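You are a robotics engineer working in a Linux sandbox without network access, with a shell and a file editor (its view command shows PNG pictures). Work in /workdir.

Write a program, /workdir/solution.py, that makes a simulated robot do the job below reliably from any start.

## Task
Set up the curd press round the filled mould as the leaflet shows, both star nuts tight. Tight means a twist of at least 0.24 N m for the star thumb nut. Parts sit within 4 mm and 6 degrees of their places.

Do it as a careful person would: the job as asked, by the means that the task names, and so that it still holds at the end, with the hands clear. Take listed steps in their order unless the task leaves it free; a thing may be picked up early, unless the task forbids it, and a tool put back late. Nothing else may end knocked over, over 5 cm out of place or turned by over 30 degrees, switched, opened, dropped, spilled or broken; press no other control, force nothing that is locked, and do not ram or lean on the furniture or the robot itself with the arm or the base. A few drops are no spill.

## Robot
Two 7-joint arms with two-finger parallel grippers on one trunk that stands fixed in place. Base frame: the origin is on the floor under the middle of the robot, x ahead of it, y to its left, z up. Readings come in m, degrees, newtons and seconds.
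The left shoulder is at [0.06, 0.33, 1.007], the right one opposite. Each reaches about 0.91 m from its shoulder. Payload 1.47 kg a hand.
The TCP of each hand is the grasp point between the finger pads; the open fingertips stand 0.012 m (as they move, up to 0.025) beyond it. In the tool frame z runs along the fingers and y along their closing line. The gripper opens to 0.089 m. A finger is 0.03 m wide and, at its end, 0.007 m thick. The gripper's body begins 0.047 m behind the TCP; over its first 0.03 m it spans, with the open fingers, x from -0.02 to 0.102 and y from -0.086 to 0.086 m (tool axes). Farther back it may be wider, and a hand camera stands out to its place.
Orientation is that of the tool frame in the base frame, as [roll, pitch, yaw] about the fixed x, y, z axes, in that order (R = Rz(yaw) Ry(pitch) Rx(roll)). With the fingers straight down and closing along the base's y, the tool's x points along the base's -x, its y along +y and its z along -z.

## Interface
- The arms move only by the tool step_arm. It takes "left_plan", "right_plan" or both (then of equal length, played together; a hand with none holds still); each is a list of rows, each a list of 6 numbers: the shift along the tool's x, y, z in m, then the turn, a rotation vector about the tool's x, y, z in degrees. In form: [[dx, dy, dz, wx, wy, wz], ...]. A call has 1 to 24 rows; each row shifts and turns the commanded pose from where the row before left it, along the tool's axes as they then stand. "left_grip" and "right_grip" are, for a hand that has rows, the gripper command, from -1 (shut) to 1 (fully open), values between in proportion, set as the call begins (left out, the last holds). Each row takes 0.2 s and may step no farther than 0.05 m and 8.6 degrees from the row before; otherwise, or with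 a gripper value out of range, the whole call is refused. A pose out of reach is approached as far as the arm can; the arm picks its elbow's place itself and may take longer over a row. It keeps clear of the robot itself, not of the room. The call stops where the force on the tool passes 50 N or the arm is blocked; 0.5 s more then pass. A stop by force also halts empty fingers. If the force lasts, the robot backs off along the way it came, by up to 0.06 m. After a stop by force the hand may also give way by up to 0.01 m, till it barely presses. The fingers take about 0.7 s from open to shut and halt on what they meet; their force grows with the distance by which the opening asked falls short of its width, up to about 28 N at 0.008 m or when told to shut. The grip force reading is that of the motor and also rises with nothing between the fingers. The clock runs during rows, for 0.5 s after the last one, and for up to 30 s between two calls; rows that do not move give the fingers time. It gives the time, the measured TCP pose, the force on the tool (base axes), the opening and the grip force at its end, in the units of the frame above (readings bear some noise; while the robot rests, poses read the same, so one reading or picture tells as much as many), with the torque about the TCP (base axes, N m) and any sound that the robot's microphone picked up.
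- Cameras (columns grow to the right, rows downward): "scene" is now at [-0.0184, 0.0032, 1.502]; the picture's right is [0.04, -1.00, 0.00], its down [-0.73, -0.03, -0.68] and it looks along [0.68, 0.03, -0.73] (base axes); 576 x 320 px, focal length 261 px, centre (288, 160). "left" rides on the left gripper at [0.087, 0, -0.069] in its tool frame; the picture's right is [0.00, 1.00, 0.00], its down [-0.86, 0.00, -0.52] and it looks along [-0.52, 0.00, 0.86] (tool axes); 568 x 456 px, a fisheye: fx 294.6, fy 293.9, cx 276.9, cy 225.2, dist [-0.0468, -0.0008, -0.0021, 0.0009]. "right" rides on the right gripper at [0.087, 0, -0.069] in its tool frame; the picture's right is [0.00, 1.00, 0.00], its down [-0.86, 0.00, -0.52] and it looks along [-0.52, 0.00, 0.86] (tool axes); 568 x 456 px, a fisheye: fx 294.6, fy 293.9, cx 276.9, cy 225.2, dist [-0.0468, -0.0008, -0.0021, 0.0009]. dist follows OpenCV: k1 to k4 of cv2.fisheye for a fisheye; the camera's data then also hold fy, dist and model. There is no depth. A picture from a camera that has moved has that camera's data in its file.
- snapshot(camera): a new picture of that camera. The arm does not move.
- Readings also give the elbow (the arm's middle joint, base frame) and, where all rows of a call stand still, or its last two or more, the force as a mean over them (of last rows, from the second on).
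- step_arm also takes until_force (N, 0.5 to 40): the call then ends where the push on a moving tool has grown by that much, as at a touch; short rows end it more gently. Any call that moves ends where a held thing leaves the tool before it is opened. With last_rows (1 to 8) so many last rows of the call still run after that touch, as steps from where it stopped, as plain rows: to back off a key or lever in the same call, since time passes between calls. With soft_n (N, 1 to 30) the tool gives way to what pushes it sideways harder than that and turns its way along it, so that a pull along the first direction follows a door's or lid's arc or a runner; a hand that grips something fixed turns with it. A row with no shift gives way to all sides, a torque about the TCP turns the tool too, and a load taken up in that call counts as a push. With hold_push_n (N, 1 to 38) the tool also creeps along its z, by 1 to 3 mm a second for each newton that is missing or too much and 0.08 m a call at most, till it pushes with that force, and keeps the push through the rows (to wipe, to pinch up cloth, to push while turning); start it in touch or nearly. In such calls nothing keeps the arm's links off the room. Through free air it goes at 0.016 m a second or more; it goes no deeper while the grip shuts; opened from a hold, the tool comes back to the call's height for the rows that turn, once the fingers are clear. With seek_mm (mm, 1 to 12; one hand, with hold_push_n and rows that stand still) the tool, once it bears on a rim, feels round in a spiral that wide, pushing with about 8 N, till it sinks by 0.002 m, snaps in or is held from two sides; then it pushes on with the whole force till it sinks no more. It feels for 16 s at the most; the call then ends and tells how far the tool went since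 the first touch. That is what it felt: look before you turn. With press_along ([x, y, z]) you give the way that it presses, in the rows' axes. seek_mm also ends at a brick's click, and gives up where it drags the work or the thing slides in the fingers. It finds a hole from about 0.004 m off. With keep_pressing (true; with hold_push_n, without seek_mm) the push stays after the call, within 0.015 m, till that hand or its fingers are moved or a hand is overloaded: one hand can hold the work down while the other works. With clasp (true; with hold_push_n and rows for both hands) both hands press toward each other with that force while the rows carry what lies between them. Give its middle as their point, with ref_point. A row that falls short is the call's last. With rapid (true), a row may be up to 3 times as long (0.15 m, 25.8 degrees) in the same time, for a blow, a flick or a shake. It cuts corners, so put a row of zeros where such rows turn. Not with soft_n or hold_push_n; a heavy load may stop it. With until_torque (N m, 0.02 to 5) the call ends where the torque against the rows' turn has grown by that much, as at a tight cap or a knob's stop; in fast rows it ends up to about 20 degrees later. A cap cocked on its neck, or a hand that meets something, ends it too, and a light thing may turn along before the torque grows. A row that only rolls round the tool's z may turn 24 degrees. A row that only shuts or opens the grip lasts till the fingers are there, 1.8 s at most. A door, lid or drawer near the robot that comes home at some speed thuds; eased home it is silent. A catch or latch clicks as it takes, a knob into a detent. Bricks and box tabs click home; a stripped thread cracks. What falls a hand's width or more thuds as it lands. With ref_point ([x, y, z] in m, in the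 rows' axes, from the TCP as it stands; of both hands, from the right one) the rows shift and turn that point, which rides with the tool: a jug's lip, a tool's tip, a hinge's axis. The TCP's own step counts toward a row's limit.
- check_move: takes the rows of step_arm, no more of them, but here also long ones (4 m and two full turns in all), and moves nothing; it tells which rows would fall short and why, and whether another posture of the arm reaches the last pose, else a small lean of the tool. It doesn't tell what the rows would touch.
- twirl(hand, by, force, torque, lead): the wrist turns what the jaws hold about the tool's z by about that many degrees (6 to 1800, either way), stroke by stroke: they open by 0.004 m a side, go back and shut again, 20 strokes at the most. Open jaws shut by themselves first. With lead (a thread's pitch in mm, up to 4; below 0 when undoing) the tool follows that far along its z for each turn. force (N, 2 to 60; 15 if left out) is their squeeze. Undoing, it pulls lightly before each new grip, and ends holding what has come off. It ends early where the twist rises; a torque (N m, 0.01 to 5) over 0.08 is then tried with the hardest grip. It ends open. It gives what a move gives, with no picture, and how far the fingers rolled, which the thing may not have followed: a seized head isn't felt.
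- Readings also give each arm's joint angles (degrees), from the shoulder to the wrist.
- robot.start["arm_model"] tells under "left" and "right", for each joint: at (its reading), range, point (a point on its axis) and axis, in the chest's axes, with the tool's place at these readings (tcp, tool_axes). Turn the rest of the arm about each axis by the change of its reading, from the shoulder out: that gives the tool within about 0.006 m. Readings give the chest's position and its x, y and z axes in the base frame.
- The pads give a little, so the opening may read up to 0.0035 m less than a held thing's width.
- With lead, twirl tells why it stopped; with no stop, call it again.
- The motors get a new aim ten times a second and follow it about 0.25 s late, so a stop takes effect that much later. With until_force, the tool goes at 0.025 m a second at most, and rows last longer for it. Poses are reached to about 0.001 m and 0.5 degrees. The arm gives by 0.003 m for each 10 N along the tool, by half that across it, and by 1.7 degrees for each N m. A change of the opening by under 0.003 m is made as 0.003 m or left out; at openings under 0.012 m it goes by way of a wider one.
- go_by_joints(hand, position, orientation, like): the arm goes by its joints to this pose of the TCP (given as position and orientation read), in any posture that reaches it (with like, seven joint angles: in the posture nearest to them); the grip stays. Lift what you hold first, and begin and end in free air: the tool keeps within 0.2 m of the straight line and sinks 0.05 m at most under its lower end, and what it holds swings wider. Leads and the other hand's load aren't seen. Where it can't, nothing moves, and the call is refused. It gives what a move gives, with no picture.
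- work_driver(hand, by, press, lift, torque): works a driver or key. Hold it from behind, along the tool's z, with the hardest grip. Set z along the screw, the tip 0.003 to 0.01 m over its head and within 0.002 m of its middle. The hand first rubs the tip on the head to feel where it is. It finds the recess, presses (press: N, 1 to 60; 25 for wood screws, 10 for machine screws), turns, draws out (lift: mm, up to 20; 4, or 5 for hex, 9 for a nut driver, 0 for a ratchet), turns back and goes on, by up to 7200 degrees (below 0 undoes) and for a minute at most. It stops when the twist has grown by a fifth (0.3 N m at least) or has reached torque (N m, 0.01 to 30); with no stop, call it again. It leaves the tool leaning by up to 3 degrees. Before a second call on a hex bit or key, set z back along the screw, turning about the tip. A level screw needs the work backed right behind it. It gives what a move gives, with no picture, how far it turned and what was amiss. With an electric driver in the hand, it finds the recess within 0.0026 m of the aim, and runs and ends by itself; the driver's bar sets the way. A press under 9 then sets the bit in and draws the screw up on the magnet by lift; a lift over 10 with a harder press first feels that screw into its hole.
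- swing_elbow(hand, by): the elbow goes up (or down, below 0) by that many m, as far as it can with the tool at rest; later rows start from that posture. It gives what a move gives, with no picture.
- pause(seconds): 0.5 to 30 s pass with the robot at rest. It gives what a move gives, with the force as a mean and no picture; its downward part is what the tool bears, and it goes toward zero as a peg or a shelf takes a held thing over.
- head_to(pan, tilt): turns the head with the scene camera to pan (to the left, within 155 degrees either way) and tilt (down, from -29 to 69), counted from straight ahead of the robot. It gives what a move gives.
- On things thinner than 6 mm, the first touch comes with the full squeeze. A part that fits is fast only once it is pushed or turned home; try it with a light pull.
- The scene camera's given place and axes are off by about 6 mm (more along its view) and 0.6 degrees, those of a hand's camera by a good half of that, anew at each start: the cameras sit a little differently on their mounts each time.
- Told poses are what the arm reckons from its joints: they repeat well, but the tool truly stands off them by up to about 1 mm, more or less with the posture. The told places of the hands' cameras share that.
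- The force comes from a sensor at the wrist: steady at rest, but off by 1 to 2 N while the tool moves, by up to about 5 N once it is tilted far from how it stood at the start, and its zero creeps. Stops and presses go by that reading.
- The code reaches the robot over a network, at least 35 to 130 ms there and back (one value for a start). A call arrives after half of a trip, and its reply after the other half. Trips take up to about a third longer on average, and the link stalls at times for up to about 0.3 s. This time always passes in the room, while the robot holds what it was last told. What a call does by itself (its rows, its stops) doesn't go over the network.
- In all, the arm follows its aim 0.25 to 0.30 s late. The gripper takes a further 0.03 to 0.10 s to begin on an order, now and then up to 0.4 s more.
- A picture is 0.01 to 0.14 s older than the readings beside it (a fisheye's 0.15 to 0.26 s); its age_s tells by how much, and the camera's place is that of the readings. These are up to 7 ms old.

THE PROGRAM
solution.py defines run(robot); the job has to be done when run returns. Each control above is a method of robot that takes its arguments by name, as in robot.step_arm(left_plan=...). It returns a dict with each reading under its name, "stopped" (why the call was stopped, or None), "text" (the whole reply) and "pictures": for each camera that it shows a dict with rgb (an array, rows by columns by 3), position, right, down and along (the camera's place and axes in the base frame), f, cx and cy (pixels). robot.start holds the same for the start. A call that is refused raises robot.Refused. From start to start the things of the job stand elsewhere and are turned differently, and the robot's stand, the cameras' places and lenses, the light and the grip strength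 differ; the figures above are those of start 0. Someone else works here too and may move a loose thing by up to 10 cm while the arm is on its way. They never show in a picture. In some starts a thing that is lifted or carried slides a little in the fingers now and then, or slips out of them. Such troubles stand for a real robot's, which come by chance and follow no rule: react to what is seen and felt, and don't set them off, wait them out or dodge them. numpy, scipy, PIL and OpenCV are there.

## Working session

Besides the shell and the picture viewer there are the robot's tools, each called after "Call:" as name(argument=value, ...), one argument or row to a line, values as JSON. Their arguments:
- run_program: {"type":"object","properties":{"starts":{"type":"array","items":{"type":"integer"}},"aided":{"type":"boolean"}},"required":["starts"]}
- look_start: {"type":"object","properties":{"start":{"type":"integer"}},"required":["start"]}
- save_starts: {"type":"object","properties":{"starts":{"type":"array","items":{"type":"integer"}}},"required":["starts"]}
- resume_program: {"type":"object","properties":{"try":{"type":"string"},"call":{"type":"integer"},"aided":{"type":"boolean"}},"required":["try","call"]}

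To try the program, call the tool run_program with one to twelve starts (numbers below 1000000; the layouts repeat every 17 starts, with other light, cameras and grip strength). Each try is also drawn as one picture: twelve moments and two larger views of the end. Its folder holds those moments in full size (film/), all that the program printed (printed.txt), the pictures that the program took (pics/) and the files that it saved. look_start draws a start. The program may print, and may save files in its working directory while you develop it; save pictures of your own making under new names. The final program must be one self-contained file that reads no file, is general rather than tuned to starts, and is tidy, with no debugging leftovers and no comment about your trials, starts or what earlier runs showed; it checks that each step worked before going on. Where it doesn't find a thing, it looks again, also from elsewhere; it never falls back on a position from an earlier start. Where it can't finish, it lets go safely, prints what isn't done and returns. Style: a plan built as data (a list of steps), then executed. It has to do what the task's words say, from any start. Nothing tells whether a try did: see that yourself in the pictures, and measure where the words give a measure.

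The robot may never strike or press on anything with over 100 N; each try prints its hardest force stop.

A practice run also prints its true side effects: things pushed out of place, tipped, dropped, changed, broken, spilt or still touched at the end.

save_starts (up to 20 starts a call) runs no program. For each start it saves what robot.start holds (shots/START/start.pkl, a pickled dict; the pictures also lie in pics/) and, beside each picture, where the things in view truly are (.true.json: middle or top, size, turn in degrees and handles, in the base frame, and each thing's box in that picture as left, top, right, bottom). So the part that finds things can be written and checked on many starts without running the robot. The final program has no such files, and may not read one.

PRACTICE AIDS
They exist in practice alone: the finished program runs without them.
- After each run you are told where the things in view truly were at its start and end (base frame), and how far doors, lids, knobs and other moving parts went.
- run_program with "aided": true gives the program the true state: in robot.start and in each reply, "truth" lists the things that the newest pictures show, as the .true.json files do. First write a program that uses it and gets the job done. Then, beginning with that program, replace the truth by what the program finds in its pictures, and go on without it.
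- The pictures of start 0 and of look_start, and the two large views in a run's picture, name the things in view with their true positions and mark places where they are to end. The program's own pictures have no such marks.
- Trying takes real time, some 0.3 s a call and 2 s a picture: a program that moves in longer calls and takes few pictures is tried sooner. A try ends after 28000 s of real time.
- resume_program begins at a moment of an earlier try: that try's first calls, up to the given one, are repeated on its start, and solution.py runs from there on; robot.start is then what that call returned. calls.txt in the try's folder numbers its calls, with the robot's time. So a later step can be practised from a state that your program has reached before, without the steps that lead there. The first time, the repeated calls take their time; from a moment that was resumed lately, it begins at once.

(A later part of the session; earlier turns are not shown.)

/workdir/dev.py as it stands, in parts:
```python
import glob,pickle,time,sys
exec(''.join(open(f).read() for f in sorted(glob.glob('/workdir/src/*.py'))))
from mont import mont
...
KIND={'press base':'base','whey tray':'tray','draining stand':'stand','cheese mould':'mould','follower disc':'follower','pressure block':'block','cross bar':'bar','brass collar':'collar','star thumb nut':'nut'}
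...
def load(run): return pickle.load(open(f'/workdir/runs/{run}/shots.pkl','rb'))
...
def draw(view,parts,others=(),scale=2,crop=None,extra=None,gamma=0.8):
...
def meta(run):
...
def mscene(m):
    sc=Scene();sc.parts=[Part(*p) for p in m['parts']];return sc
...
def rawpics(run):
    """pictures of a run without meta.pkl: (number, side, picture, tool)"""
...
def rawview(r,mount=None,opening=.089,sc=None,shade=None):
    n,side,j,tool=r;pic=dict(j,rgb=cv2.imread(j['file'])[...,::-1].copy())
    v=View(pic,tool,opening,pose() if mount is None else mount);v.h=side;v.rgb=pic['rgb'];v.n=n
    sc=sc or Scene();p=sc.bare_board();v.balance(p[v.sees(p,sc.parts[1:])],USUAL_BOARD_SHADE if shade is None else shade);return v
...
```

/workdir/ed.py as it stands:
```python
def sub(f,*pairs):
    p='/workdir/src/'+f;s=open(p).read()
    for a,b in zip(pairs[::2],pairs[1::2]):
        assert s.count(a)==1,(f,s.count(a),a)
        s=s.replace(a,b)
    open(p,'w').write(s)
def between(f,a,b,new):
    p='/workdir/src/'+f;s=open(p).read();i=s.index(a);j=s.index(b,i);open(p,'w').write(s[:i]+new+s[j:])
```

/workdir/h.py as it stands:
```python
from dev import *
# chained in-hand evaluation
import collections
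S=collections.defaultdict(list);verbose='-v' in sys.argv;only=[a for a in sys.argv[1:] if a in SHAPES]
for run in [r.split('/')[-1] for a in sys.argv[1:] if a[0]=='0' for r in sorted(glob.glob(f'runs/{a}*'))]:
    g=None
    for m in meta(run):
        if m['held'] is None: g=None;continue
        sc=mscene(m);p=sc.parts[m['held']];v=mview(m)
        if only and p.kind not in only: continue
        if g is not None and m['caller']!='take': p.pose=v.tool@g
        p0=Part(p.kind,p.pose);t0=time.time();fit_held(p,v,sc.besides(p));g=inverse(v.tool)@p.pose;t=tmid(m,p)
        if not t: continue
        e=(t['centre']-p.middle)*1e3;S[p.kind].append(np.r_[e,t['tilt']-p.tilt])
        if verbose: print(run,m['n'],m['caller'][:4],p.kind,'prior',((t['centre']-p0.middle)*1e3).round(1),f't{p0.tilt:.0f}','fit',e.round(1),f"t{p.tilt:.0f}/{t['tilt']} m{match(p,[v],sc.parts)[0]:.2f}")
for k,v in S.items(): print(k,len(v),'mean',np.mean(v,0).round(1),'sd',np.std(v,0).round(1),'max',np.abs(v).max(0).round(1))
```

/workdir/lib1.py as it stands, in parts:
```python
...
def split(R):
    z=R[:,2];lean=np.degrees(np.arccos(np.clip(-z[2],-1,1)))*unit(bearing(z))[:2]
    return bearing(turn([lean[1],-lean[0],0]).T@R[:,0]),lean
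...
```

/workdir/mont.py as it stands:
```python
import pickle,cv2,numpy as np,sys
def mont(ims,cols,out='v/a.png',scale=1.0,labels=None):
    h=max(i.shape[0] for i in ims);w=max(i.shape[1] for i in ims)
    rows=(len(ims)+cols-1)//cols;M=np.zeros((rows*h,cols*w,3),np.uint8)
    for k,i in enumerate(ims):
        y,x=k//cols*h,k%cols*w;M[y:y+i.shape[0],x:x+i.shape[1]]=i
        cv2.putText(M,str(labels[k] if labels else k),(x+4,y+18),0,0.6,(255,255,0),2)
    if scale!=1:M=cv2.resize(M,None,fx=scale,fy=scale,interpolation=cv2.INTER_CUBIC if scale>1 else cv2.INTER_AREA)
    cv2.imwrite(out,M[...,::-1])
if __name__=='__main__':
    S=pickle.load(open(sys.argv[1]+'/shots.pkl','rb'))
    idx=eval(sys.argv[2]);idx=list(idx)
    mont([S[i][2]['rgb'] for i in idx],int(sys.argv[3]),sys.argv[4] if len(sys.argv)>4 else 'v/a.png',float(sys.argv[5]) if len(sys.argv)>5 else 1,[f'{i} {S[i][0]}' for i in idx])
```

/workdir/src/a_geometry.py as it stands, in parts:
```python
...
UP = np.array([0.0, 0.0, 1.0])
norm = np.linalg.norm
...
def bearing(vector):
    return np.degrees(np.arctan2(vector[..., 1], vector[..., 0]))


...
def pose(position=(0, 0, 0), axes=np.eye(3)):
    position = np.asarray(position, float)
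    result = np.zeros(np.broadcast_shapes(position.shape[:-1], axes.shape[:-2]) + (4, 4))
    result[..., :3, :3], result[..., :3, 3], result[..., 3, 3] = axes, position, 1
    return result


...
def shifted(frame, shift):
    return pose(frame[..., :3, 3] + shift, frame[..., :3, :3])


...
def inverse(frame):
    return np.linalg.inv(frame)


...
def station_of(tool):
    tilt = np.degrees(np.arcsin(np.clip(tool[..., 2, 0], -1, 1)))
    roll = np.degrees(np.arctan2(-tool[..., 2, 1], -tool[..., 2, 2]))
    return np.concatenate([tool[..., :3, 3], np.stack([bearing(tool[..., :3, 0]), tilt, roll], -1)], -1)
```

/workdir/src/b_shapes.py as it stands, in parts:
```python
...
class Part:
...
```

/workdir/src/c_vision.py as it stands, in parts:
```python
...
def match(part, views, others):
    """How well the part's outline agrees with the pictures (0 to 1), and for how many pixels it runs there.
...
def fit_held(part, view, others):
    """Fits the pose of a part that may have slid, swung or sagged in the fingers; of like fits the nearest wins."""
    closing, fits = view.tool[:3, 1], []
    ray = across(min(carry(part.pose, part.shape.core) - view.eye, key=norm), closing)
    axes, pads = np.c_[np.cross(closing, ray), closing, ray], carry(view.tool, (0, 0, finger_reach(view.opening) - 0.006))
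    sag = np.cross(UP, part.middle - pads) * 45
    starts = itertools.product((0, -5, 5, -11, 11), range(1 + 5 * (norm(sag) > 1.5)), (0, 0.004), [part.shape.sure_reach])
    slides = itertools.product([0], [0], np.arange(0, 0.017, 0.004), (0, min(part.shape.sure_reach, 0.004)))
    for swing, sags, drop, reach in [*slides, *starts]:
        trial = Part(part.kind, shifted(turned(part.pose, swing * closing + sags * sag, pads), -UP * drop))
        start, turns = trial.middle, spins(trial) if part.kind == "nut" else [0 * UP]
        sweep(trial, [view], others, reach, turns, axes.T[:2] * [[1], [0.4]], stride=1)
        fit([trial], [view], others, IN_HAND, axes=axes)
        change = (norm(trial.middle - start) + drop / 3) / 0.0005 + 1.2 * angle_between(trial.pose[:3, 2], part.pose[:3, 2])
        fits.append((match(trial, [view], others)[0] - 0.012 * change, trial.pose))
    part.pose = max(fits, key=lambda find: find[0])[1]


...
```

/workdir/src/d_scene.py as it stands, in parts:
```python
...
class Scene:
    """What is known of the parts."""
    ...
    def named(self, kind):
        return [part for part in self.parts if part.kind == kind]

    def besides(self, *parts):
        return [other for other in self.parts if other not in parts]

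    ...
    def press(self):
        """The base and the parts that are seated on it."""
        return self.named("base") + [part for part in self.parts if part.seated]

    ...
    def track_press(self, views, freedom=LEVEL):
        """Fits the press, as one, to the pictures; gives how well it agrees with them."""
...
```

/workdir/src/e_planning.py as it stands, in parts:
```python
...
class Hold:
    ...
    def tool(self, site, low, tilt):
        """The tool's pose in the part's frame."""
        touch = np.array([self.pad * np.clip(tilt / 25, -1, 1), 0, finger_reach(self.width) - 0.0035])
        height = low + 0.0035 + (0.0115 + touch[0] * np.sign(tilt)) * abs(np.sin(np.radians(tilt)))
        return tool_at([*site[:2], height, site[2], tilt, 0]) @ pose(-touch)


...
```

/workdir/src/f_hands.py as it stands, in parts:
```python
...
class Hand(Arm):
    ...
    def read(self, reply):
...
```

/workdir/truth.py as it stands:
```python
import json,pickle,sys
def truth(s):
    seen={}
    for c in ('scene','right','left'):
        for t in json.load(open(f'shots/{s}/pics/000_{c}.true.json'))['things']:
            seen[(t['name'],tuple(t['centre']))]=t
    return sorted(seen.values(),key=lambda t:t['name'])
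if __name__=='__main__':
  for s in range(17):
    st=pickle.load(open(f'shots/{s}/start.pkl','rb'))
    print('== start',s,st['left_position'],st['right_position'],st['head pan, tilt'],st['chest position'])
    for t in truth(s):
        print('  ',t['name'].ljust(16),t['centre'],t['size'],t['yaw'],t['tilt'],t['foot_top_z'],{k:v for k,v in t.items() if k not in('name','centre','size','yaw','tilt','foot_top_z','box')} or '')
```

```bash
cd /workdir && cat > r3.py <<'E'
from dev import *
import re
for run in sorted(glob.glob('runs/026*')):
    run=run.split('/')[-1];print(run)
    L=open(f'runs/{run}/log.txt').read().split('\n')
    M={m['n']:m for m in meta(run)}
    rel=None
    for l in L:
        if ' release ' in l: rel=l.split('rel ')[-1]
        mm=re.match(r'\s*(\d+).* review (tray|stand|mould|follower|block) .* rel (.*)',l)
        if mm:
            m=M[int(mm[1])];T={KIND.get(t['name']):t for t in m['truth']}
            if 'base' not in T or mm[2] not in T: continue
            b=mscene(m).press[0].pose[:3,:3]
            f=lambda k:((np.array(T[k]['centre'])-T['base']['centre'])@b*1e3)[:2].round(1) if k in T else None
            print(f'   {mm[2]:9s} at release {rel:22s} seen {mm[3]:22s} true {f(mm[2])}  tray {f("tray")} stand {f("stand")} mould {f("mould")}')
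E
OMP_NUM_THREADS=1 python r3.py
```

```text
026_start105
   tray      at release [-0.4  0.  27.8]       seen [ 0.4 -1.2 30. ]       true [-0.5 -1.3]  tray [-0.5 -1.3] stand [412.4 120.1] mould [179.7 123.2]
   stand     at release [ 0.2 -0.8 33.8]       seen [-1.8 -2.2 34.4]       true [-2.4 -2.1]  tray [-0.5 -1.3] stand [-2.4 -2.1] mould [179.8 123.1]
   mould     at release [-1.4 -2.8 42.3]       seen [-1.6 -2.8 41.1]       true [-1.9 -3. ]  tray [-0.5 -1.3] stand [-2.3 -2.1] mould [-1.9 -3. ]
   follower  at release [-1.  -2.1 84.4]       seen [-2.1 -1.6 82.7]       true [-1.4 -1.7]  tray [-0.5 -1.3] stand [-2.4 -2.1] mould [-2. -3.]
   block     at release [-1.7 -0.9 91.5]       seen [-0.9 -0.9 92.5]       true [-0.5 -1.3]  tray [-0.5 -1.3] stand [-2.3 -2.1] mould [-1.9 -3. ]
026_start111
   tray      at release [-0.6 -0.  31.1]       seen [-0.6  0.1 29.1]       true [-0.2  1. ]  tray [-0.2  1. ] stand [  12.9 -296.4] mould [ -35.1 -192.9]
   stand     at release [-1.1 -0.2 35.4]       seen [-1.1  0.5 34.8]       true [-1.2  0.7]  tray [-1.2  0.7] stand [-1.2  0.7] mould [ -34.6 -193. ]
   mould     at release [ 0.1 -0.1 42. ]       seen [ 0.8  0.8 40.4]       true [1.7 1.4]  tray [-1.2  0.7] stand [-0.2  1. ] mould [1.7 1.4]
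   follower  at release [-0.1  0.8 85.7]       seen [ 0.1  0.1 83.5]       true [1.  0.2]  tray [-1.2  0.7] stand [-0.2  1. ] mould [1.7 1.4]
   block     at release [ 0.2 -0.4 94.1]       seen [-0.2 -0.9 93.7]       true [0. 0.]  tray [-1.2  0.7] stand [-0.2  1. ] mould [1.7 1.4]
026_start114
   tray      at release [-0.6 -1.  29.2]       seen [-0.3 -0.9 29.3]       true [-0.9 -1.1]  tray [-0.9 -1.1] stand [455.5 -57.4] mould [215.7 -74. ]
   stand     at release [-0.3  0.3 34. ]       seen [-0.7 -0.3 34.7]       true [-1.  -0.1]  tray [-0.9 -1.1] stand [-1.  -0.1] mould [215.8 -73.8]
   mould     at release [-0.8 -0.2 42.1]       seen [-0.9 -0.4 40.9]       true [-1.  -0.1]  tray [-0.9 -1.1] stand [-1.  -0.1] mould [-1.  -0.1]
   follower  at release [-0.7  0.  82.9]       seen [ 0.5  1.  82.2]       true [0. 0.]  tray [-0.9 -1.1] stand [-1.  -0.1] mould [-1.  -0.1]
   block     at release [ 0.3  0.2 92.3]       seen [ 0.3  0.4 92. ]       true [-0.1  1. ]  tray [-0.9 -1.1] stand [-1.  -0.1] mould [-1.  -0.1]
026_start120
   tray      at release [ 0.4  0.8 27.1]       seen [ 1.2  0.8 30.4]       true [0.6 1.3]  tray [0.6 1.3] stand [ 165.2 -340.3] mould [  27.  -209.1]
   stand     at release [-0.3  0.3 34.5]       seen [-1.1 -1.6 34.7]       true [-1.6 -1.6]  tray [ 0.3 -0.9] stand [-1.6 -1.6] mould [  27.2 -209.1]
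   mould     at release [-1.4 -1.6 41.6]       seen [-1.  -1.6 40.6]       true [-0.3 -2.2]  tray [ 0.3 -0.9] stand [-0.3 -2.2] mould [-0.3 -2.2]
   follower  at release [-0.1 -1.6 82.9]       seen [ 0.3 -1.3 82.9]       true [ 0.6 -1.9]  tray [ 0.3 -0.9] stand [-0.3 -2.2] mould [-0.3 -2.2]
   block     at release [-0.4 -0.7 92.5]       seen [-0.7 -1.4 94.3]       true [-0.6 -1.3]  tray [ 0.3 -0.9] stand [-0.3 -2.2] mould [-0.3 -2.2]
026_start123
   tray      at release [ 0.2  0.2 30.6]       seen [-0.3 -0.2 29.7]       true [0. 0.]  tray [0. 0.] stand [ 39.9 268.2] mould [ 58.1 146.6]
   stand     at release [ 0.5 -0.5 34. ]       seen [ 0.6 -1.  34.5]       true [ 0. -1.]  tray [0. 0.] stand [ 0. -1.] mould [ 58.2 146.6]
   mould     at release [ 0.4 -0.6 41.8]       seen [ 0.2 -1.1 41. ]       true [ 0. -1.]  tray [0. 0.] stand [ 0. -1.] mould [ 0. -1.]
   follower  at release [ 0.5 -0.3 84.3]       seen [ 0.8  0.2 83. ]       true [0. 0.]  tray [0. 0.] stand [ 0. -1.] mould [ 0. -1.]
   block     at release [ 0.3  0.7 94. ]       seen [ 0.3  0.1 94.1]       true [-0.  1.]  tray [0. 0.] stand [ 0. -1.] mould [ 0. -1.]
026_start125Traceback (most recent call last):
  File "/workdir/r3.py", line 16, in <module>
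    print(f'   {mm[2]:9s} at release {rel:22s} seen {mm[3]:22s} true {f(mm[2])}  tray {f("tray")} stand {f("stand")} mould {f("mould")}')
                                     ^^^^^^^^^
TypeError: unsupported format string passed to NoneType.__format__
```

```bash
cd /workdir && sed -n 150,237p src/d_scene.py; sed -n 1,40p src/d_scene.py
```

```text
        """Fits a part to the pictures near its pose, and stands it on its floor if it is all but standing there."""
        sweep(trial, views, others, reach, spins(trial))
        fit([trial], views, others, FREE if len(views) > 1 and trial.kind not in FLOORS else LEVEL)
        ends = trial.pose, trial.pose @ trial.shape.flip
        if trial.shape.reversible:
            trial.pose = max(ends, key=lambda end: end[2, 2])
        elif trial.kind == "block":
            trial.pose = max(ends, key=lambda end: mouth_evidence(end, views, [other for other in others if other is not trial]))
        standing = Part(trial.kind, upright(trial.middle - UP * trial.shape.height / 2, bearing(trial.pose[:3, 0])))
        lean = np.abs(carry(standing.pose, trial.shape.points) - carry(trial.pose, trial.shape.points))[:, 2].max()
        gap = self.hovering(standing)
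        if lean < 0.002 + trial.shape.radius / 30 and abs(gap) < 0.004:
            trial.pose = shifted(standing.pose, -UP * gap)
            fit([trial], views, others, LEVEL, (3, 2, 2))

    def weigh(self, trial, views, others):
        """A find, with its evidence lessened if it hovers or lies upside down."""
        like, evidence = likeness(trial, views, others)
        evidence *= max(0.7, 1 - (self.hovering(trial) / 0.008) ** 2)
        evidence *= np.interp(trial.tilt, (0, 5, 110, 140), (1.05, 1, 1, 0.85))
        return Find(trial.pose, like, evidence)

    def find(self, part, views, thorough=False):
        """Seeks the part all over the pictures; gives its best find and those of other attitudes, best first."""
        others, spots = self.besides(part), []
        former = [part.pose] if part.pose is not None else []
        for start in itertools.chain(former, itertools.islice(self.hints(part, views), 4)):
            trial = Part(part.kind, start)
            shown = facing(trial, views)
            if shown and not trial.collides(others):
                colour = colour_shares(trial, shown, others).sum() / len(shown)
                self.refine(trial, shown, others, 0.008 + part.shape.height / 10)
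                spots.append((colour, start, shown, [self.weigh(trial, shown, others)]))
        if part.shape.tumbles and (thorough or all(finds[0].likeness < 0.5 for *_, finds in spots)):
            tried = []
            for colour, start, shown, finds in sorted(spots, key=lambda spot: -spot[0] - 100 * spot[3][0].likeness):
                guess = Part(part.kind, upright(Part(part.kind, start).middle - UP * part.shape.height / 2))
                if colour > 20 and len(tried) < 2 and all(norm(guess.middle - middle) > 0.008 for middle in tried):
                    tried.append(guess.middle)
                    for trial in self.attitudes(guess, shown, others):
                        self.refine(trial, shown, others, 0.004)
                        finds.append(self.weigh(trial, shown, others))
        ranked = [sorted(finds, key=lambda find: -find.evidence) for *_, finds in spots]
        ranked = [finds for finds in ranked
                  if finds[0].likeness > LEAST_LIKENESS and not Part(part.kind, finds[0].pose).collides(others)]
        best = max(ranked, key=lambda finds: finds[0].likeness * min(1, finds[0].evidence / 60) + 0.2 * sum(
            norm(finds[0].pose[:3, 3] - start[:3, 3]) < 2 * part.shape.bound for start in former), default=[])
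        nearby = [find for finds in ranked for find in finds
                  if norm(find.pose[:3, 3] - best[0].pose[:3, 3]) < 2.2 * part.shape.bound]
        return sorted(nearby, key=lambda find: -find.evidence)

    def track_press(self, views, freedom=LEVEL):
        """Fits the press, as one, to the pictures; gives how well it agrees with them."""
        base, firm = self.press[0], [part for part in self.press if part.kind not in ROCKING]
        before = base.pose
        fit(firm, views, self.parts, freedom, (6, 4, 3, 2, 2))
        for part in self.press[len(firm):]:
            part.pose = base.pose @ inverse(before) @ part.pose
        agreements, lengths = np.transpose([match(part, views, self.parts) for part in firm])
        return agreements @ lengths / lengths.sum()

    def move_press(self, frame):
        """Gives the base that pose and takes along the parts on it."""
        move = frame @ inverse(self.press[0].pose)
        for part in self.press:
            part.pose = move @ part.pose

    def find_press(self, views):
        """Seeks the press where it was, where its colour shows, and further afield; tells whether it is found."""
        base = self.press[0]
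        former, best = base.pose, (LEAST_LIKENESS, base.pose)
        for start in [former, *itertools.islice(self.hints(base, views), 2), *shifted(former, 0.02 * spiral(np.arange(1, 30)))]:
            self.move_press(min(equivalents(base.shape, start), key=lambda frame: norm(turn_of(frame @ inverse(former)))))
            trial, shown = Part(base.kind, base.pose), facing(base, views)
            if shown and best[0] < 0.45:
                for reach, widest in ((0.025, 24), (0.008, 4)):
                    sweep(trial, shown, self.press[1:], reach, np.outer(np.linspace(-widest, widest, 17), UP))
                    self.move_press(trial.pose)
                best = max(best, (self.track_press(shown), base.pose), key=lambda find: find[0])
        self.move_press(best[1])
        return best[0] > LEAST_LIKENESS

    def absent(self, part, views):
        """Whether the pictures show the part's place without the part."""
        shares = colour_shares(part, views, self.parts)
        return len(shares) > 0.7 * len(part.shape.core) and shares.mean() < 0.2


# ---------------------------------------------------------------- finding the parts

CELL = 0.0025
TABLE_XS, TABLE_YS = np.arange(0.48, 0.96, CELL), np.arange(-0.7, 0.7, CELL)
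FLOORS = {"board": TABLE_TOP, "base": BOARD_TOP}
ROCKING = ("bar", "collar", "nut")
LEAST_LIKENESS = 0.3


def colour_shares(part, views, others):
    """For each point of the part's body that is in sight, how likely it is to show the part's colour."""
    points = carry(part.pose, part.shape.core)
    return np.concatenate([sample(view.colours[part.shape.colour], view.project(points)[None])
                           [0, view.sees(points, screens(part, view.eye, others))] for view in views])


def likeness(part, views, others):
    """How much the pictures look like the part in its pose (0 to 1), and the weight of that evidence."""
    shares = colour_shares(part, views, others)
    colour, (agreement, length) = np.sqrt(shares.sum() / (len(shares) + 3)), match(part, views, others)
    return colour * agreement, colour * (agreement - 0.2) * length


def mouth_evidence(end, views, others):
    """The evidence for the mouth of the block's recess at the origin of a pose; below 0 if a plain face shows there."""
    evidence = 0
    for view in views:
        if angle_between(end[:3, 3] - view.eye, end[:3, 2]) < 78:
            mouth = Part("mouth", end)
            sweep(mouth, [view], others, 0.003, plane=end[:3, :2].T, stride=0.7)
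            agreement, length = match(mouth, [view], others)
            evidence += (agreement - 0.3) * length
    return evidence


def facing(part, views, most=3):
    """The views that show the part best."""
    framed = [view for view in views if view.frames(view.project(part.middle))]
    return sorted(framed, key=lambda view: norm(view.eye - part.middle))[:most]
```

```bash
cd /workdir && sed -i 's/{rel:22s}/{str(rel):22s}/' r3.py && OMP_NUM_THREADS=1 python r3.py | sed -n 31,100p | cut -c1-150
```

```text
026_start125
   tray      at release None                   seen [-1.5 -0.8 30. ]       true [-1.5 -1.6]  tray [-1.5 -1.6] stand [155.8 302.1] mould [107.7 162. ]
   stand     at release [-0.5 -0.7 33.9]       seen [-0.5 -0.9 34.2]       true [-0.3 -1. ]  tray [-1.5 -1.6] stand [-0.3 -1. ] mould [107.7 162. ]
   mould     at release [ 0.  -0.1 42.3]       seen [-0.4 -1.2 41.6]       true [ 0.7 -1.2]  tray [-1.5 -1.6] stand [-0.3 -1. ] mould [ 0.7 -1.2]
   follower  at release [-0.2 -0.3 82.4]       seen [ 0.9  0.5 81.8]       true [ 1.  -0.3]  tray [-1.5 -1.6] stand [-0.3 -1. ] mould [ 0.7 -1.2]
   block     at release [ 1.4  0.3 94.4]       seen [ 0.5 -0.2 94.1]       true [1.2 0.7]  tray [-1.5 -1.6] stand [-0.3 -1. ] mould [ 0.7 -1.2]
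026_start127
   tray      at release [ 2.2  4.1 31.9]       seen [ 1.5  1.  30.6]       true [1. 1.]  tray [1. 1.] stand [ 126.3 -171.2] mould [ -43.6 -273.5]
   stand     at release [ 0.   0.6 34.1]       seen [ 0.1  0.1 34.5]       true [0. 0.]  tray [1. 1.] stand [0. 0.] mould [ -46.2 -273.1]
   mould     at release [-1.2  0.6 41.9]       seen [-1.4  1.4 41.5]       true [-2.  2.]  tray [1. 1.] stand [0. 0.] mould [-2.  2.]
   follower  at release [-1.5  0.9 83.9]       seen [-2.4  0.8 82.8]       true [-2.  -0.1]  tray [1. 1.] stand [0. 0.] mould [-2.   0.9]
   block     at release [-1.5  0.1 93.2]       seen [-1.1 -0.4 93.2]       true [-1. -0.]  tray [1. 1.] stand [0. 0.] mould [-2.  1.]
026_start128
   tray      at release [-0.4  0.2 25.9]       seen [ 1.8  1.5 26.6]       true [0. 0.]  tray [0. 0.] stand [  12.3 -296.5] mould [ -35.5 -192.8]
   stand     at release [ 0.3  1.  34. ]       seen [ 0.2  1.4 33.4]       true [0.7 1.2]  tray [0. 0.] stand [0.7 1.2] mould [ -35.5 -192.8]
   mould     at release [-0.5  1.4 42. ]       seen [ 0.   2.  40.8]       true [0.5 2.2]  tray [-0.2  1. ] stand [0.7 1.2] mould [0.5 2.2]
   follower  at release [-0.5  1.7 84.5]       seen [-0.8  1.3 82. ]       true [-0.2  1. ]  tray [-0.2  1. ] stand [0.7 1.2] mould [0.5 2.2]
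   block     at release [ 0.1  0.4 91.4]       seen [ 0.8  1.  94. ]       true [0.7 1.2]  tray [-0.2  1. ] stand [0.7 1.2] mould [0.5 2.2]
026_start129
   tray      at release [-0.3 -0.  30.7]       seen [ 0.5 -0.2 30.1]       true [0. 0.]  tray [0. 0.] stand [103.4 169.7] mould [304.    9.2]
   stand     at release [-0.3 -0.5 34.6]       seen [-0.9 -1.4 34.6]       true [-1. -1.]  tray [0. 0.] stand [-1. -1.] mould [304.    9.5]
   mould     at release [-0.4 -1.3 43.3]       seen [-1.1 -0.9 41.4]       true [0. 0.]  tray [0. 0.] stand [0. 0.] mould [0. 0.]
   follower  at release [-0.5 -0.  84.9]       seen [-0.8  0.8 83.6]       true [0. 1.]  tray [0. 0.] stand [0. 0.] mould [0. 0.]
   block     at release [ 0.  -0.1 95.8]       seen [ 0.   0.2 94.3]       true [0. 1.]  tray [0. 0.] stand [0. 0.] mould [0. 0.]
026_start130
   tray      at release [-2.3  3.3 31.4]       seen [-1.   1.8 31.8]       true [-1.1  0.9]  tray [-1.1  0.9] stand [349.9 -48.2] mould [212.4 -93. ]
   stand     at release [-1.5  0.7 34.7]       seen [-1.2 -0.3 35.7]       true [-0.9 -1.1]  tray [-1.  -0.1] stand [-0.9 -1.1] mould [212.1 -93.6]
   mould     at release [-0.3 -0.1 42.6]       seen [-1.2 -0.2 41.3]       true [-1.  -0.1]  tray [-1.  -0.1] stand [-0.9 -1.1] mould [-1.  -0.1]
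   follower  at release [ 0.  -0.5 84.1]       seen [ 0.7 -0.5 83.1]       true [ 0.1 -1. ]  tray [-1.  -0.1] stand [-0.9 -1.1] mould [-0.9 -1.1]
   block     at release [ 0.7 -1.2 93.2]       seen [ 1.3 -1.4 93.5]       true [ 1.2 -1.9]  tray [-1.  -0.1] stand [-0.9 -1.1] mould [-0.9 -1.1]
026_start131
   tray      at release [-0.1 -1.2 28.9]       seen [ 0.8 -0.5 30.6]       true [ 0.1 -1. ]  tray [ 0.1 -1. ] stand [455.3 -59. ] mould [215.5 -74.8]
   stand     at release [ 0.7 -0.8 33.9]       seen [ 1.2 -0.9 34.5]       true [ 0.1 -1. ]  tray [ 0.1 -1. ] stand [ 0.1 -1. ] mould [215.6 -74.4]
   mould     at release [ 1.2 -0.5 42.1]       seen [ 0.2 -0.5 41. ]       true [0. 0.]  tray [ 0.1 -1. ] stand [ 0.1 -1. ] mould [0. 0.]
   follower  at release [-0.4  0.4 82.1]       seen [-0.8  0.4 81. ]       true [-1.  -0.1]  tray [ 0.1 -1. ] stand [ 0.1 -1. ] mould [0. 0.]
   block     at release [ 0.1 -1.2 92.4]       seen [-0.2 -0.5 91.7]       true [0. 0.]  tray [ 0.1 -1. ] stand [ 0.1 -1. ] mould [0. 0.]
026_start135
   tray      at release [ 0.1 -0.4 27.4]       seen [ 1.2 -0.1 29.7]       true [0. 0.]  tray [0. 0.] stand [331.   16.4] mould [182.   24.2]
   stand     at release [-0.5 -0.2 33.5]       seen [-0.4 -0.7 34.3]       true [-1. -0.]  tray [0. 0.] stand [-1. -0.] mould [181.9  24.8]
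   mould     at release [ 0.2 -0.3 41.8]       seen [-0.7 -0.8 40.7]       true [ 0. -1.]  tray [0. 0.] stand [-1. -0.] mould [ 0. -1.]
   follower  at release [ 0.  -0.2 83.6]       seen [-0.9  0.1 82.1]       true [0. 0.]  tray [0. 0.] stand [-1. -0.] mould [ 0. -1.]
   block     at release [ 0.1 -0.7 90.9]       seen [ 0.9  0.1 92.6]       true [0. 0.]  tray [0. 0.] stand [-1. -0.] mould [ 0. -1.]
```

```bash
cd /workdir && cat > r4.py <<'E'
import glob,re,numpy as np
for f in sorted(glob.glob('runs/02*/log.txt')+glob.glob('runs/01[5-9]*/log.txt')):
    first=False
    for l in open(f):
        if ' take ' in l: first=True
        m=re.search(r'held (\w+) .* (t\d+)@.*? (\[true-est.*\])? ?w (\S+) d \[(.*?)\] \[(.*?)\] m (\S+)',l)
        if m:
            d=np.array(m[5].split(),float);r=np.array(m[6].split(),float)
            if np.linalg.norm(r[:2])>6 and m[1] in('tray','stand','bar','mould','follower') or float(m[7])<0.42: print(f.split('/')[1],l.split()[0],'TAKE ' if first else 'carry',m[1],m[2],m[3],'w',m[4],d,r,m[7])
            first=False
E
python r4.py | cut -c1-170 | tail -70; grep -h -A3 " stop " runs/026_start105/log.txt | head -30 | cut -c1-170
```

```text
018_start0 62 TAKE  tray t9 [true-est [ 2.   1.7 -3.6] t2 y-90.0] w 0.0032 [ 0.3 -2.2 -0.2] [ 1.  -9.   0.5] 0.66
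018_start12 59 TAKE  tray t10 [true-est [-0.5 -5.1 -2.9] t1 y-90.0] w 0.0028 [-3.6  0.2 -2.1] [ 0.1 -9.7  0.2] 0.76
018_start7 59 TAKE  tray t10 [true-est [ 1.7 -0.8 -1.7] t1 y-90.0] w 0.0033 [-1.6 -1.3 -0.4] [-1.5 -9.7 -0.7] 0.66
018_start7 116 carry stand t8 [true-est [-0.2 -0.7 -1.2] t2] w 0.0067 [ 1.9 -0.9  0.6] [1.5 8.2 0.4] 0.59
021_start11 68 carry tray t1 [true-est [ -1.1   4.  -13.8] t11 y-94.0] w 0.0036 [-0.7 -0.2 -0.6] [ 0.1 -0.4 -0.4] 0.37
021_start11 74 carry tray t0 [true-est [ -0.6   4.3 -13.7] t12 y-94.0] w 0.0036 [ 0.3 -0.   0.4] [0.  0.3 0. ] 0.38
021_start11 83 carry tray t0 [true-est [ -1.6   3.6 -15.4] t12 y-94.0] w 0.0036 [-0.3  0.1 -0.4] [-0.5 -0.1 -0.2] 0.37
021_start4 369 TAKE  collar t31 [true-est [-3.2  3.1 -3.8] t0] w 0.0189 [-0.3 -1.2 -0.4] [-0.2 -0.3 -0.1] 0.31
021_start9 145 carry stand t8 [true-est [ 0.1 -0.2 -1.7] t8] w 0.0067 [-8.4  0.5 -0.8] [ 1.2 -7.4  0.3] 0.81
026_start111 111 TAKE  stand t0 [true-est [-14.2  -0.2  -8.2] t20] w 0.0056 [-0.  -0.  -0.1] [ 0.3 -0.1  0.1] 0.26
026_start111 116 carry stand t1 [true-est [-11.4   5.2  -8.6] t14] w 0.005 [-2.6  0.7 -1.2] [ 0.7 -0.   0.1] 0.34
026_start111 122 carry stand t14 [true-est [-1.5 -1.7 -2.8] t14] w 0.005 [-14.5  -6.    2.8] [  8.6 -10.4   1.3] 0.79
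026_start114 517 carry nut t1 [true-est [ 3.  -1.   2.6] t0] w 0.0365 [ 0. -0. -0.] [0.1 0.4 0. ] 0.41
026_start125 61 carry tray t11 [true-est [ 0.2 -0.8 -1.8] t11 y-163.0] w 0.0032 [ 0.6 -3.8 14.8] [11.   0.5 -0.2] 0.72
026_start125 66 carry tray t11 [true-est [ 0.8 -0.2  0.2] t12 y-164.0] w 0.0037 [-0.3 -6.  13.2] [11.   0.1 -0. ] 0.67
 130  216.5    stop l [ 0.7167 -0.0002  0.8302] F [1.6, 0.4, 1.2] T [-0.08, 0.25, -0.01] w 0.008 row 4 (left hand): force
 130  216.5   release stand [ 0.7195 -0.0455  0.8035] t0@78 [true-est [-0.5  1.5 28.5] t2] rel [ 0.2 -0.8 33.8]
 140  227.5   press True 0.76 [-0.4  0.2  0. ] m 0.71 base [ 0.7183 -0.0452  0.8517] t0@0 y66.3 [true-est [0.7 0.2 2.3] t0 y-114.0]
 140  227.5  review stand [ 0.7195 -0.0478  0.8041] t0@165 [true-est [ 0.5 -0.2 -0.1] t0] rel [-1.8 -2.2 34.4]
--
 178  275.9    stop l [ 0.7224 -0.049   0.8593] F [0.8, 0.5, -1.4] T [-0.12, 0.13, -0.06] w 0.084 row 6 (left hand): force
 178  275.9   release mould [ 0.7206 -0.0476  0.8336] t0@11 [true-est [-1.6 -0.4 26.4] t0] rel [-1.4 -2.8 42.3]
 188  285.6   press True 0.73 [-0.2 -0.3  0. ] m 0.65 base [ 0.7182 -0.0454  0.8518] t0@0 y66.3 [true-est [0.8 0.4 2.2] t0 y-114.0]
 188  285.6  review mould [ 0.7203 -0.0478  0.8324] t1@64 [true-est [ 0.7 -0.2  0.6] t0] rel [-1.6 -2.8 41.1]
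--
 230  350.6    stop r [ 0.7183 -0.0476  0.8855] F [0.1, 0.3, 0.5] T [0.06, 0.01, -0.04] w 0.022 row 15 (right hand): force
 230  350.6   release follower [ 0.7203 -0.0469  0.8607] t0@121 [true-est [ 0.7 -1.1 33.3] t1] rel [-1.  -2.1 84.4]
 240  361.7   press True 0.74 [-0.3  0.1  0. ] m 0.61 base [ 0.7185 -0.0451  0.8523] t0@0 y66.4 [true-est [0.5 0.1 1.7] t0 y-114.0]
 240  361.7  review follower [ 0.7192 -0.0472  0.859 ] t2@69 [true-est [0.8 0.2 2. ] t0] rel [-2.1 -1.6 82.7]
--
 282  419.7    stop r [ 0.7176 -0.0468  0.8937] F [-0.2, 0.1, 0.6] T [0.03, -0.03, -0.03] w 0.0412 row 16 (right hand): force
 282  419.7   release block [ 0.7192 -0.0465  0.8726] t0@36 [true-est [ 0.8  0.5 38.4] t0] rel [-1.7 -0.9 91.5]
 292  429.7   press True 0.75 [-0.3 -0.2  0. ] m 0.61 base [ 0.7185 -0.0448  0.853 ] t0@0 y66.4 [true-est [ 0.5 -0.2  1. ] t0 y-114.0]
 292  429.7  review block [ 0.7189 -0.0459  0.8735] t1@131 [true-est [ 1.1 -0.1  1.5] t0] rel [-0.9 -0.9 92.5]
--
 325  482.6    stop r [ 0.7176 -0.0454  0.9386] F [-0.2, -0.7, -1.4] T [0.02, 0.04, -0.03] w 0.0319 row 16 (right hand): force
 326  484.0    stop r [ 0.7177 -0.0456  0.9319] F [-0.4, -0.9, -1.3] T [0.03, 0.0, -0.01] w 0.0319 row 5 (right hand): force
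 327  489.1    stop r [ 0.7177 -0.0464  0.9252] F [0.7, -0.1, 0.2] T [0.03, 0.0, 0.0] w 0.0319 row 3 (right hand): it sank and bears again, or is held from two sides
 327  489.1   release bar [ 0.7186 -0.0449  0.9046] t0@167 y66.6 [true-est [-0.6  0.9 62.4] t1 y67.0] rel [ -0.8  -0.4 135.3]
 337  500.6   press True 0.71 [ 0.7 -0.1  0. ] m 0.66 base [ 0.7192 -0.0441  0.8533] t0@0 y66.5 [true-est [-0.2 -0.9  0.7] t0 y-114.0]
 337  500.6  review bar [ 0.7182 -0.0441  0.9052] t4@-23 y66.4 [true-est [ 0.8 -0.9 -0.2] t0 y66.0] rel [ -0.4   1.5 135.9]
--
 431  623.7    stop r [ 0.6791 -0.136   0.9428] F [0.1, 0.1, 0.1] T [0.01, 0.02, -0.03] w 0.0199 row 20 (right hand): force
 431  623.7   release collar [ 0.6798 -0.1357  0.9211] t0@44 [true-est [-1.8 -1.3 44.9] t1] rel [-99.   -0.6 153.6]
 441  634.1   press True 0.67 [-0.1  0.1  0. ] m 0.64 base [ 0.7188 -0.0447  0.8535] t0@0 y66.6 [true-est [ 0.2 -0.3  0.5] t0 y-114.0]
```

```bash
cd /workdir && ls -d runs/02[0-6]* | tr '\n' ' '; (OMP_NUM_THREADS=1 timeout 560 python h.py 026_start111 021_start11 026_start125 021_start9 021_start4 -v > o1.txt 2>&1 &) ; mkdir -p /tmp/w2 && cp -r src /tmp/w2/ && python - <<'E'
from ed import *
sub('c_vision.py',"match(trial, [view], others)[0] - 0.012 * change, trial.pose","match(trial, [view], others)[0] - 0.3 * np.tanh(change / 25), trial.pose")
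E
sleep 3; OMP_NUM_THREADS=1 timeout 560 python h.py 026_start111 021_start11 026_start125 021_start9 021_start4 -v > o2.txt 2>&1; sleep 10; diff o1.txt o2.txt | cut -c1-150; wc -l o1.txt o2.txt
```

```text
runs/020_start2 runs/020_start5 runs/021_start11 runs/021_start12 runs/021_start16 runs/021_start2 runs/021_start3 runs/021_start4 runs/021_start7 runs/021_start9 runs/022_start0 runs/022_start11 runs/022_start12 runs/022_start16 runs/022_start2 runs/022_start4 runs/022_start7 runs/022_start9 runs/023_start18 runs/023_start20 runs/023_start21 runs/023_start22 runs/023_start23 runs/023_start25 runs/023_start26 runs/023_start27 runs/023_start30 runs/023_start31 runs/023_start32 runs/024_start20 runs/025_start102 runs/025_start104 runs/025_start105 runs/025_start106 runs/025_start107 runs/025_start109 runs/025_start111 runs/025_start113 runs/025_start114 runs/025_start116 runs/025_start117 runs/025_start118 runs/026_start105 runs/026_start111 runs/026_start114 runs/026_start120 runs/026_start123 runs/026_start125 runs/026_start127 runs/026_start128 runs/026_start129 runs/026_start130 runs/026_start131 runs/026_start135   112 o1.txt
  112 o2.txt
  224 total
```

```bash
cd /workdir && grep -E "start111 1(11|16|22)|start11 (68|74|83)|start4 369" o2.txt; tail -9 o2.txt; grep -n tanh src/c_vision.py; sed -i "s#glob.glob('/workdir/src/\*.py')#glob.glob(os.environ.get('SRC','/workdir/src')+'/*.py')#; s/^import glob,pickle,time,sys/import glob,pickle,time,sys,os/" dev.py; head -2 dev.py
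(SRC=/workdir/bak/src_026 OMP_NUM_THREADS=1 python h.py 026 021 022 -v > o1.txt 2>&1 &) ; (OMP_NUM_THREADS=1 python h.py 026 021 022 -v > o2.txt 2>&1 &) ; sleep 500; wc -l o1.txt o2.txt
```

```text
026_start111 111 take stand prior [-14.2  -0.2  -8.1] t0 fit [-2.1 -2.3 -4.1] t14/20 m0.63
026_start111 116 line stand prior [-4.1 -1.6 -3.7] t14 fit [-0.2 -1.4 -1.4] t14/14 m0.85
026_start111 122 line stand prior [-0.7 -1.4 -1.3] t14 fit [-0.3 -1.6 -0.9] t14/14 m0.86
021_start11 68 line tray prior [ -1.3   3.1 -14.2] t2 fit [0.8 1.4 0.1] t12/11 m0.66
021_start11 74 line tray prior [ 1.3  1.9 -0.2] t12 fit [1.7 1.2 2.2] t14/12 m0.67
021_start11 83 line tray prior [0.8 0.3 0.8] t14 fit [0.7 0.4 0.8] t13/12 m0.66
021_start4 369 take collar prior [-2.4  4.1 -3.8] t31 fit [-2.1  3.5 -3.7] t31/0 m0.30
021_start4 552 line nut prior [0.9 0.3 3.6] t0 fit [0.9 0.2 3.4] t0/1 m0.62
tray 17 mean [ 0.5  0.3  1.7 -0.3] sd [0.6 1.  2.2 1.2] max [1.7 2.1 5.9 3.5]
stand 19 mean [ 0.3 -0.4 -0.3  0.2] sd [0.8 1.1 1.2 1.4] max [2.1 2.3 4.1 5.8]
mould 10 mean [ 0.3 -0.1  0.2  0. ] sd [0.2 0.9 0.8 0.4] max [0.6 1.5 1.5 0.7]
follower 11 mean [ 0.2 -0.2  0.8 -0.2] sd [0.4 0.5 1.2 0.8] max [1.1 1.1 3.2 1.4]
block 13 mean [-0.1  0.   0.1 68.6] sd [ 0.7  0.6  1.4 86.7] max [  1.    1.    2.7 178.6]
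bar 6 mean [ 0.3 -0.2  0.5 -0.6] sd [0.5 0.3 0.3 0.5] max [1.  0.6 1.1 1.6]
collar 14 mean [-0.6 -0.2 -2.  -0. ] sd [ 0.7  1.1  1.6 10.2] max [ 2.2  3.5  6.  31.1]
nut 14 mean [0.5 0.  1.7 0.2] sd [0.4 0.3 1.4 1.6] max [1.1 0.8 3.8 3.9]
255:        fits.append((match(trial, [view], others)[0] - 0.3 * np.tanh(change / 25), trial.pose))
import glob,pickle,time,sys,os
exec(''.join(open(f).read() for f in sorted(glob.glob(os.environ.get('SRC','/workdir/src')+'/*.py'))))
  485 o1.txt
  485 o2.txt
  970 total
```

```bash
cd /workdir && diff o1.txt o2.txt | cut -c1-130
```

```text
22,31c22,31
< 026_start111 60 take tray prior [ 1.9 -0.1 -2.2] t0 fit [ 1.5 -0.2  0.6] t3/2 m0.79
< 026_start111 65 line tray prior [ 0.6 -0.5  0.9] t0 fit [ 0.6 -0.7  1.2] t1/1 m0.81
< 026_start111 111 take stand prior [-14.2  -0.2  -8.1] t0 fit [-14.2  -0.2  -8.2] t0/20 m0.26
< 026_start111 116 line stand prior [-14.3   5.1  -7.9] t0 fit [-11.4   5.2  -8.6] t1/14 m0.34
< 026_start111 122 line stand prior [-11.9   5.3  -8.5] t0 fit [-1.5 -1.7 -2.8] t14/14 m0.79
< 026_start111 125 line stand prior [-1.2 -2.  -2.3] t0 fit [-0.9 -1.9 -1.7] t1/3 m0.79
< 026_start111 135 line stand prior [-0.7 -1.9 -1.9] t0 fit [-0.4 -1.3  0.1] t0/1 m0.83
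< 026_start111 145 line stand prior [ 0.3 -1.5 -0.7] t0 fit [ 0.6 -1.4 -0.3] t0/1 m0.84
< 026_start111 155 line stand prior [ 0.2 -1.8 -0.6] t0 fit [ 0.1 -1.5 -0.1] t0/1 m0.83
< 026_start111 158 line stand prior [ 0.4 -1.1  0.6] t0 fit [ 0.6 -1.   0.9] t0/0 m0.85
---
> 026_start111 60 take tray prior [ 1.9 -0.1 -2.2] t0 fit [1.7 0.3 5.6] t1/2 m0.82
> 026_start111 65 line tray prior [1.  0.3 5.8] t5 fit [ 0.8 -0.2  5.9] t5/1 m0.84
> 026_start111 111 take stand prior [-14.2  -0.2  -8.1] t0 fit [-2.1 -2.3 -4.1] t14/20 m0.63
> 026_start111 116 line stand prior [-4.1 -1.6 -3.7] t14 fit [-0.2 -1.4 -1.4] t14/14 m0.85
> 026_start111 122 line stand prior [-0.7 -1.4 -1.3] t14 fit [-0.3 -1.6 -0.9] t14/14 m0.86
> 026_start111 125 line stand prior [-0.3 -1.4 -0.3] t2 fit [-0.  -1.2  0.1] t2/3 m0.83
> 026_start111 135 line stand prior [ 0.1 -1.1 -0.1] t1 fit [ 0.2 -0.7  1.5] t1/1 m0.85
> 026_start111 145 line stand prior [ 0.9 -1.   0.7] t1 fit [ 1.  -1.   0.8] t1/1 m0.85
> 026_start111 155 line stand prior [ 0.7 -1.3  0.5] t1 fit [ 0.5 -1.2  0.7] t1/1 m0.85
> 026_start111 158 line stand prior [ 0.8 -0.8  1.4] t0 fit [ 0.8 -0.8  1.4] t1/0 m0.85
397,399c397,399
< 021_start4 374 line collar prior [-4.5 -1.9 -0.4] t0 fit [-3.  -1.4 -1.1] t1/32 m0.43
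< 021_start4 379 line collar prior [-3.1 -1.2 -2.5] t12 fit [-2.3 -1.  -3.7] t1/19 m0.57
< 021_start4 386 line collar prior [-1.5 -0.2 -4.5] t11 fit [-0.9 -0.2 -4.5] t10/7 m0.66
---
> 021_start4 374 line collar prior [-4.5 -1.9 -0.4] t0 fit [-2.2 -1.1 -2.1] t12/32 m0.58
> 021_start4 379 line collar prior [-2.1 -0.9 -3.3] t1 fit [-1.4 -0.9 -4.8] t10/19 m0.81
> 021_start4 386 line collar prior [-0.5 -0.2 -5.4] t0 fit [ 0.3 -0.5 -6. ] t4/7 m0.74
435,436c435,436
< 022_start0 286 take follower prior [ 0.2  0.7 -0.7] t0 fit [ 0.4  0.8 -0.1] t2/0 m0.74
< 022_start0 291 line follower prior [-0.6  0.6  0.3] t1 fit [-0.7  0.7  0.8] t1/1 m0.71
---
> 022_start0 286 take follower prior [ 0.2  0.7 -0.7] t0 fit [1.  0.5 2.7] t1/0 m0.77
> 022_start0 291 line follower prior [-0.1  0.6  3.2] t1 fit [-0.1  0.8  2.8] t0/1 m0.72
486c486
< 022_start12 300 take bar prior
\ No newline at end of file
---
> 022_start12 300 take bar prior [-0.2 -2.5 -2.9]
\ No newline at end of file
```

```bash
cd /workdir && pkill -f h.py; python - <<'E'
from ed import *
sub('c_vision.py',"- 0.3 * np.tanh(change / 25), trial.pose","- min(0.012 * change, 0.2), trial.pose")
E
cat > r5.py <<'E'
from dev import *
R=rawpics('027_start213');byn={r[0]:r for r in R}
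parts,M=pickle.load(open('r1.pkl','rb'));sc=Scene();sc.parts=[Part(*p) for p in parts]
p=sc.named('tray')[0];print(p.middle)
p.pose=shifted(p.pose,UP*0.045);g=None;ims=[]
for n in (73,79,89,96,108,115):
    v=rawview(byn[n],M['left'],.0032,sc)
    if g is not None: p.pose=v.tool@g
    fit_held(p,v,sc.besides(p));g=inverse(v.tool)@p.pose
    print(n,station_of(v.tool),p.middle,round(p.tilt,1),match(p,[v],sc.parts)[0],sc.track_press([v],(0.004, 0.004, 0.0005, 0, 0, 2)) if n>73 else 0,sc.press[0].pose[:3,3],bearing(sc.press[0].pose[:3,0]),bearing(p.pose[:3,0]))
    ims.append(draw(v,[p,sc.press[0]],sc.parts))
mont(ims[:2],2,'v/a.png',0.75)
E
OMP_NUM_THREADS=1 python r5.py
cat > solution.py <<'E'
def run(robot):
    s=robot.start
    print(s.get("text","")[:250])
    r2=robot.snapshot(camera="left")
    for t in r2.get("truth",[]):
        if any(k in str(t.get("name")) for k in ("press base","tray")): print(t)
E
```

```text
[0.574  0.1839 0.7686]
73 [ 0.5755  0.2419  0.839  -1.247   9.9056 -0.2371] [0.5746 0.184  0.8095] 0.7 0.8129083878802159 0 [ 0.67  -0.079  0.761] 166.48252890209076 -0.9496960248121433
79 [  0.6838  -0.0214   0.8508 -13.1707  10.2933  -3.6934] [ 0.6701 -0.0796  0.8244] 2.0 0.8095858654978724 0.7619417977762987 [ 0.6703 -0.0799  0.7599] 166.35865095847595 -13.539585896393616
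89 [  0.6833  -0.0222   0.848  -12.4703  10.0615  -4.7989] [ 0.6699 -0.0812  0.8226] 2.8 0.8150210696955733 0.8236798324445325 [ 0.6703 -0.0801  0.7596] 166.27144664850874 -12.971738828591283
96 [  0.6839  -0.0223   0.848  -12.4634  10.6407  -4.8515] [ 0.6705 -0.0815  0.8228] 3.7 0.8287869195774382 0.782416146735844 [ 0.6706 -0.0798  0.7597] 166.25006090589534 -12.963232470423801
108 [  0.6819  -0.0205   0.8486 -13.3312  10.7794  -3.9996] [ 0.668  -0.0788  0.8221] 1.5 0.8264291869631619 0.7916356966628973 [ 0.6702 -0.0799  0.7595] 166.3141850215246 -13.73203065262836
115 [  0.6833  -0.0221   0.8463 -12.4018  10.6306  -5.4259] [ 0.6699 -0.0814  0.8212] 3.1 0.8062341514324571 0.7693131497872978 [ 0.6701 -0.0801  0.7594] 166.3190373116325 -12.96959918491544
```

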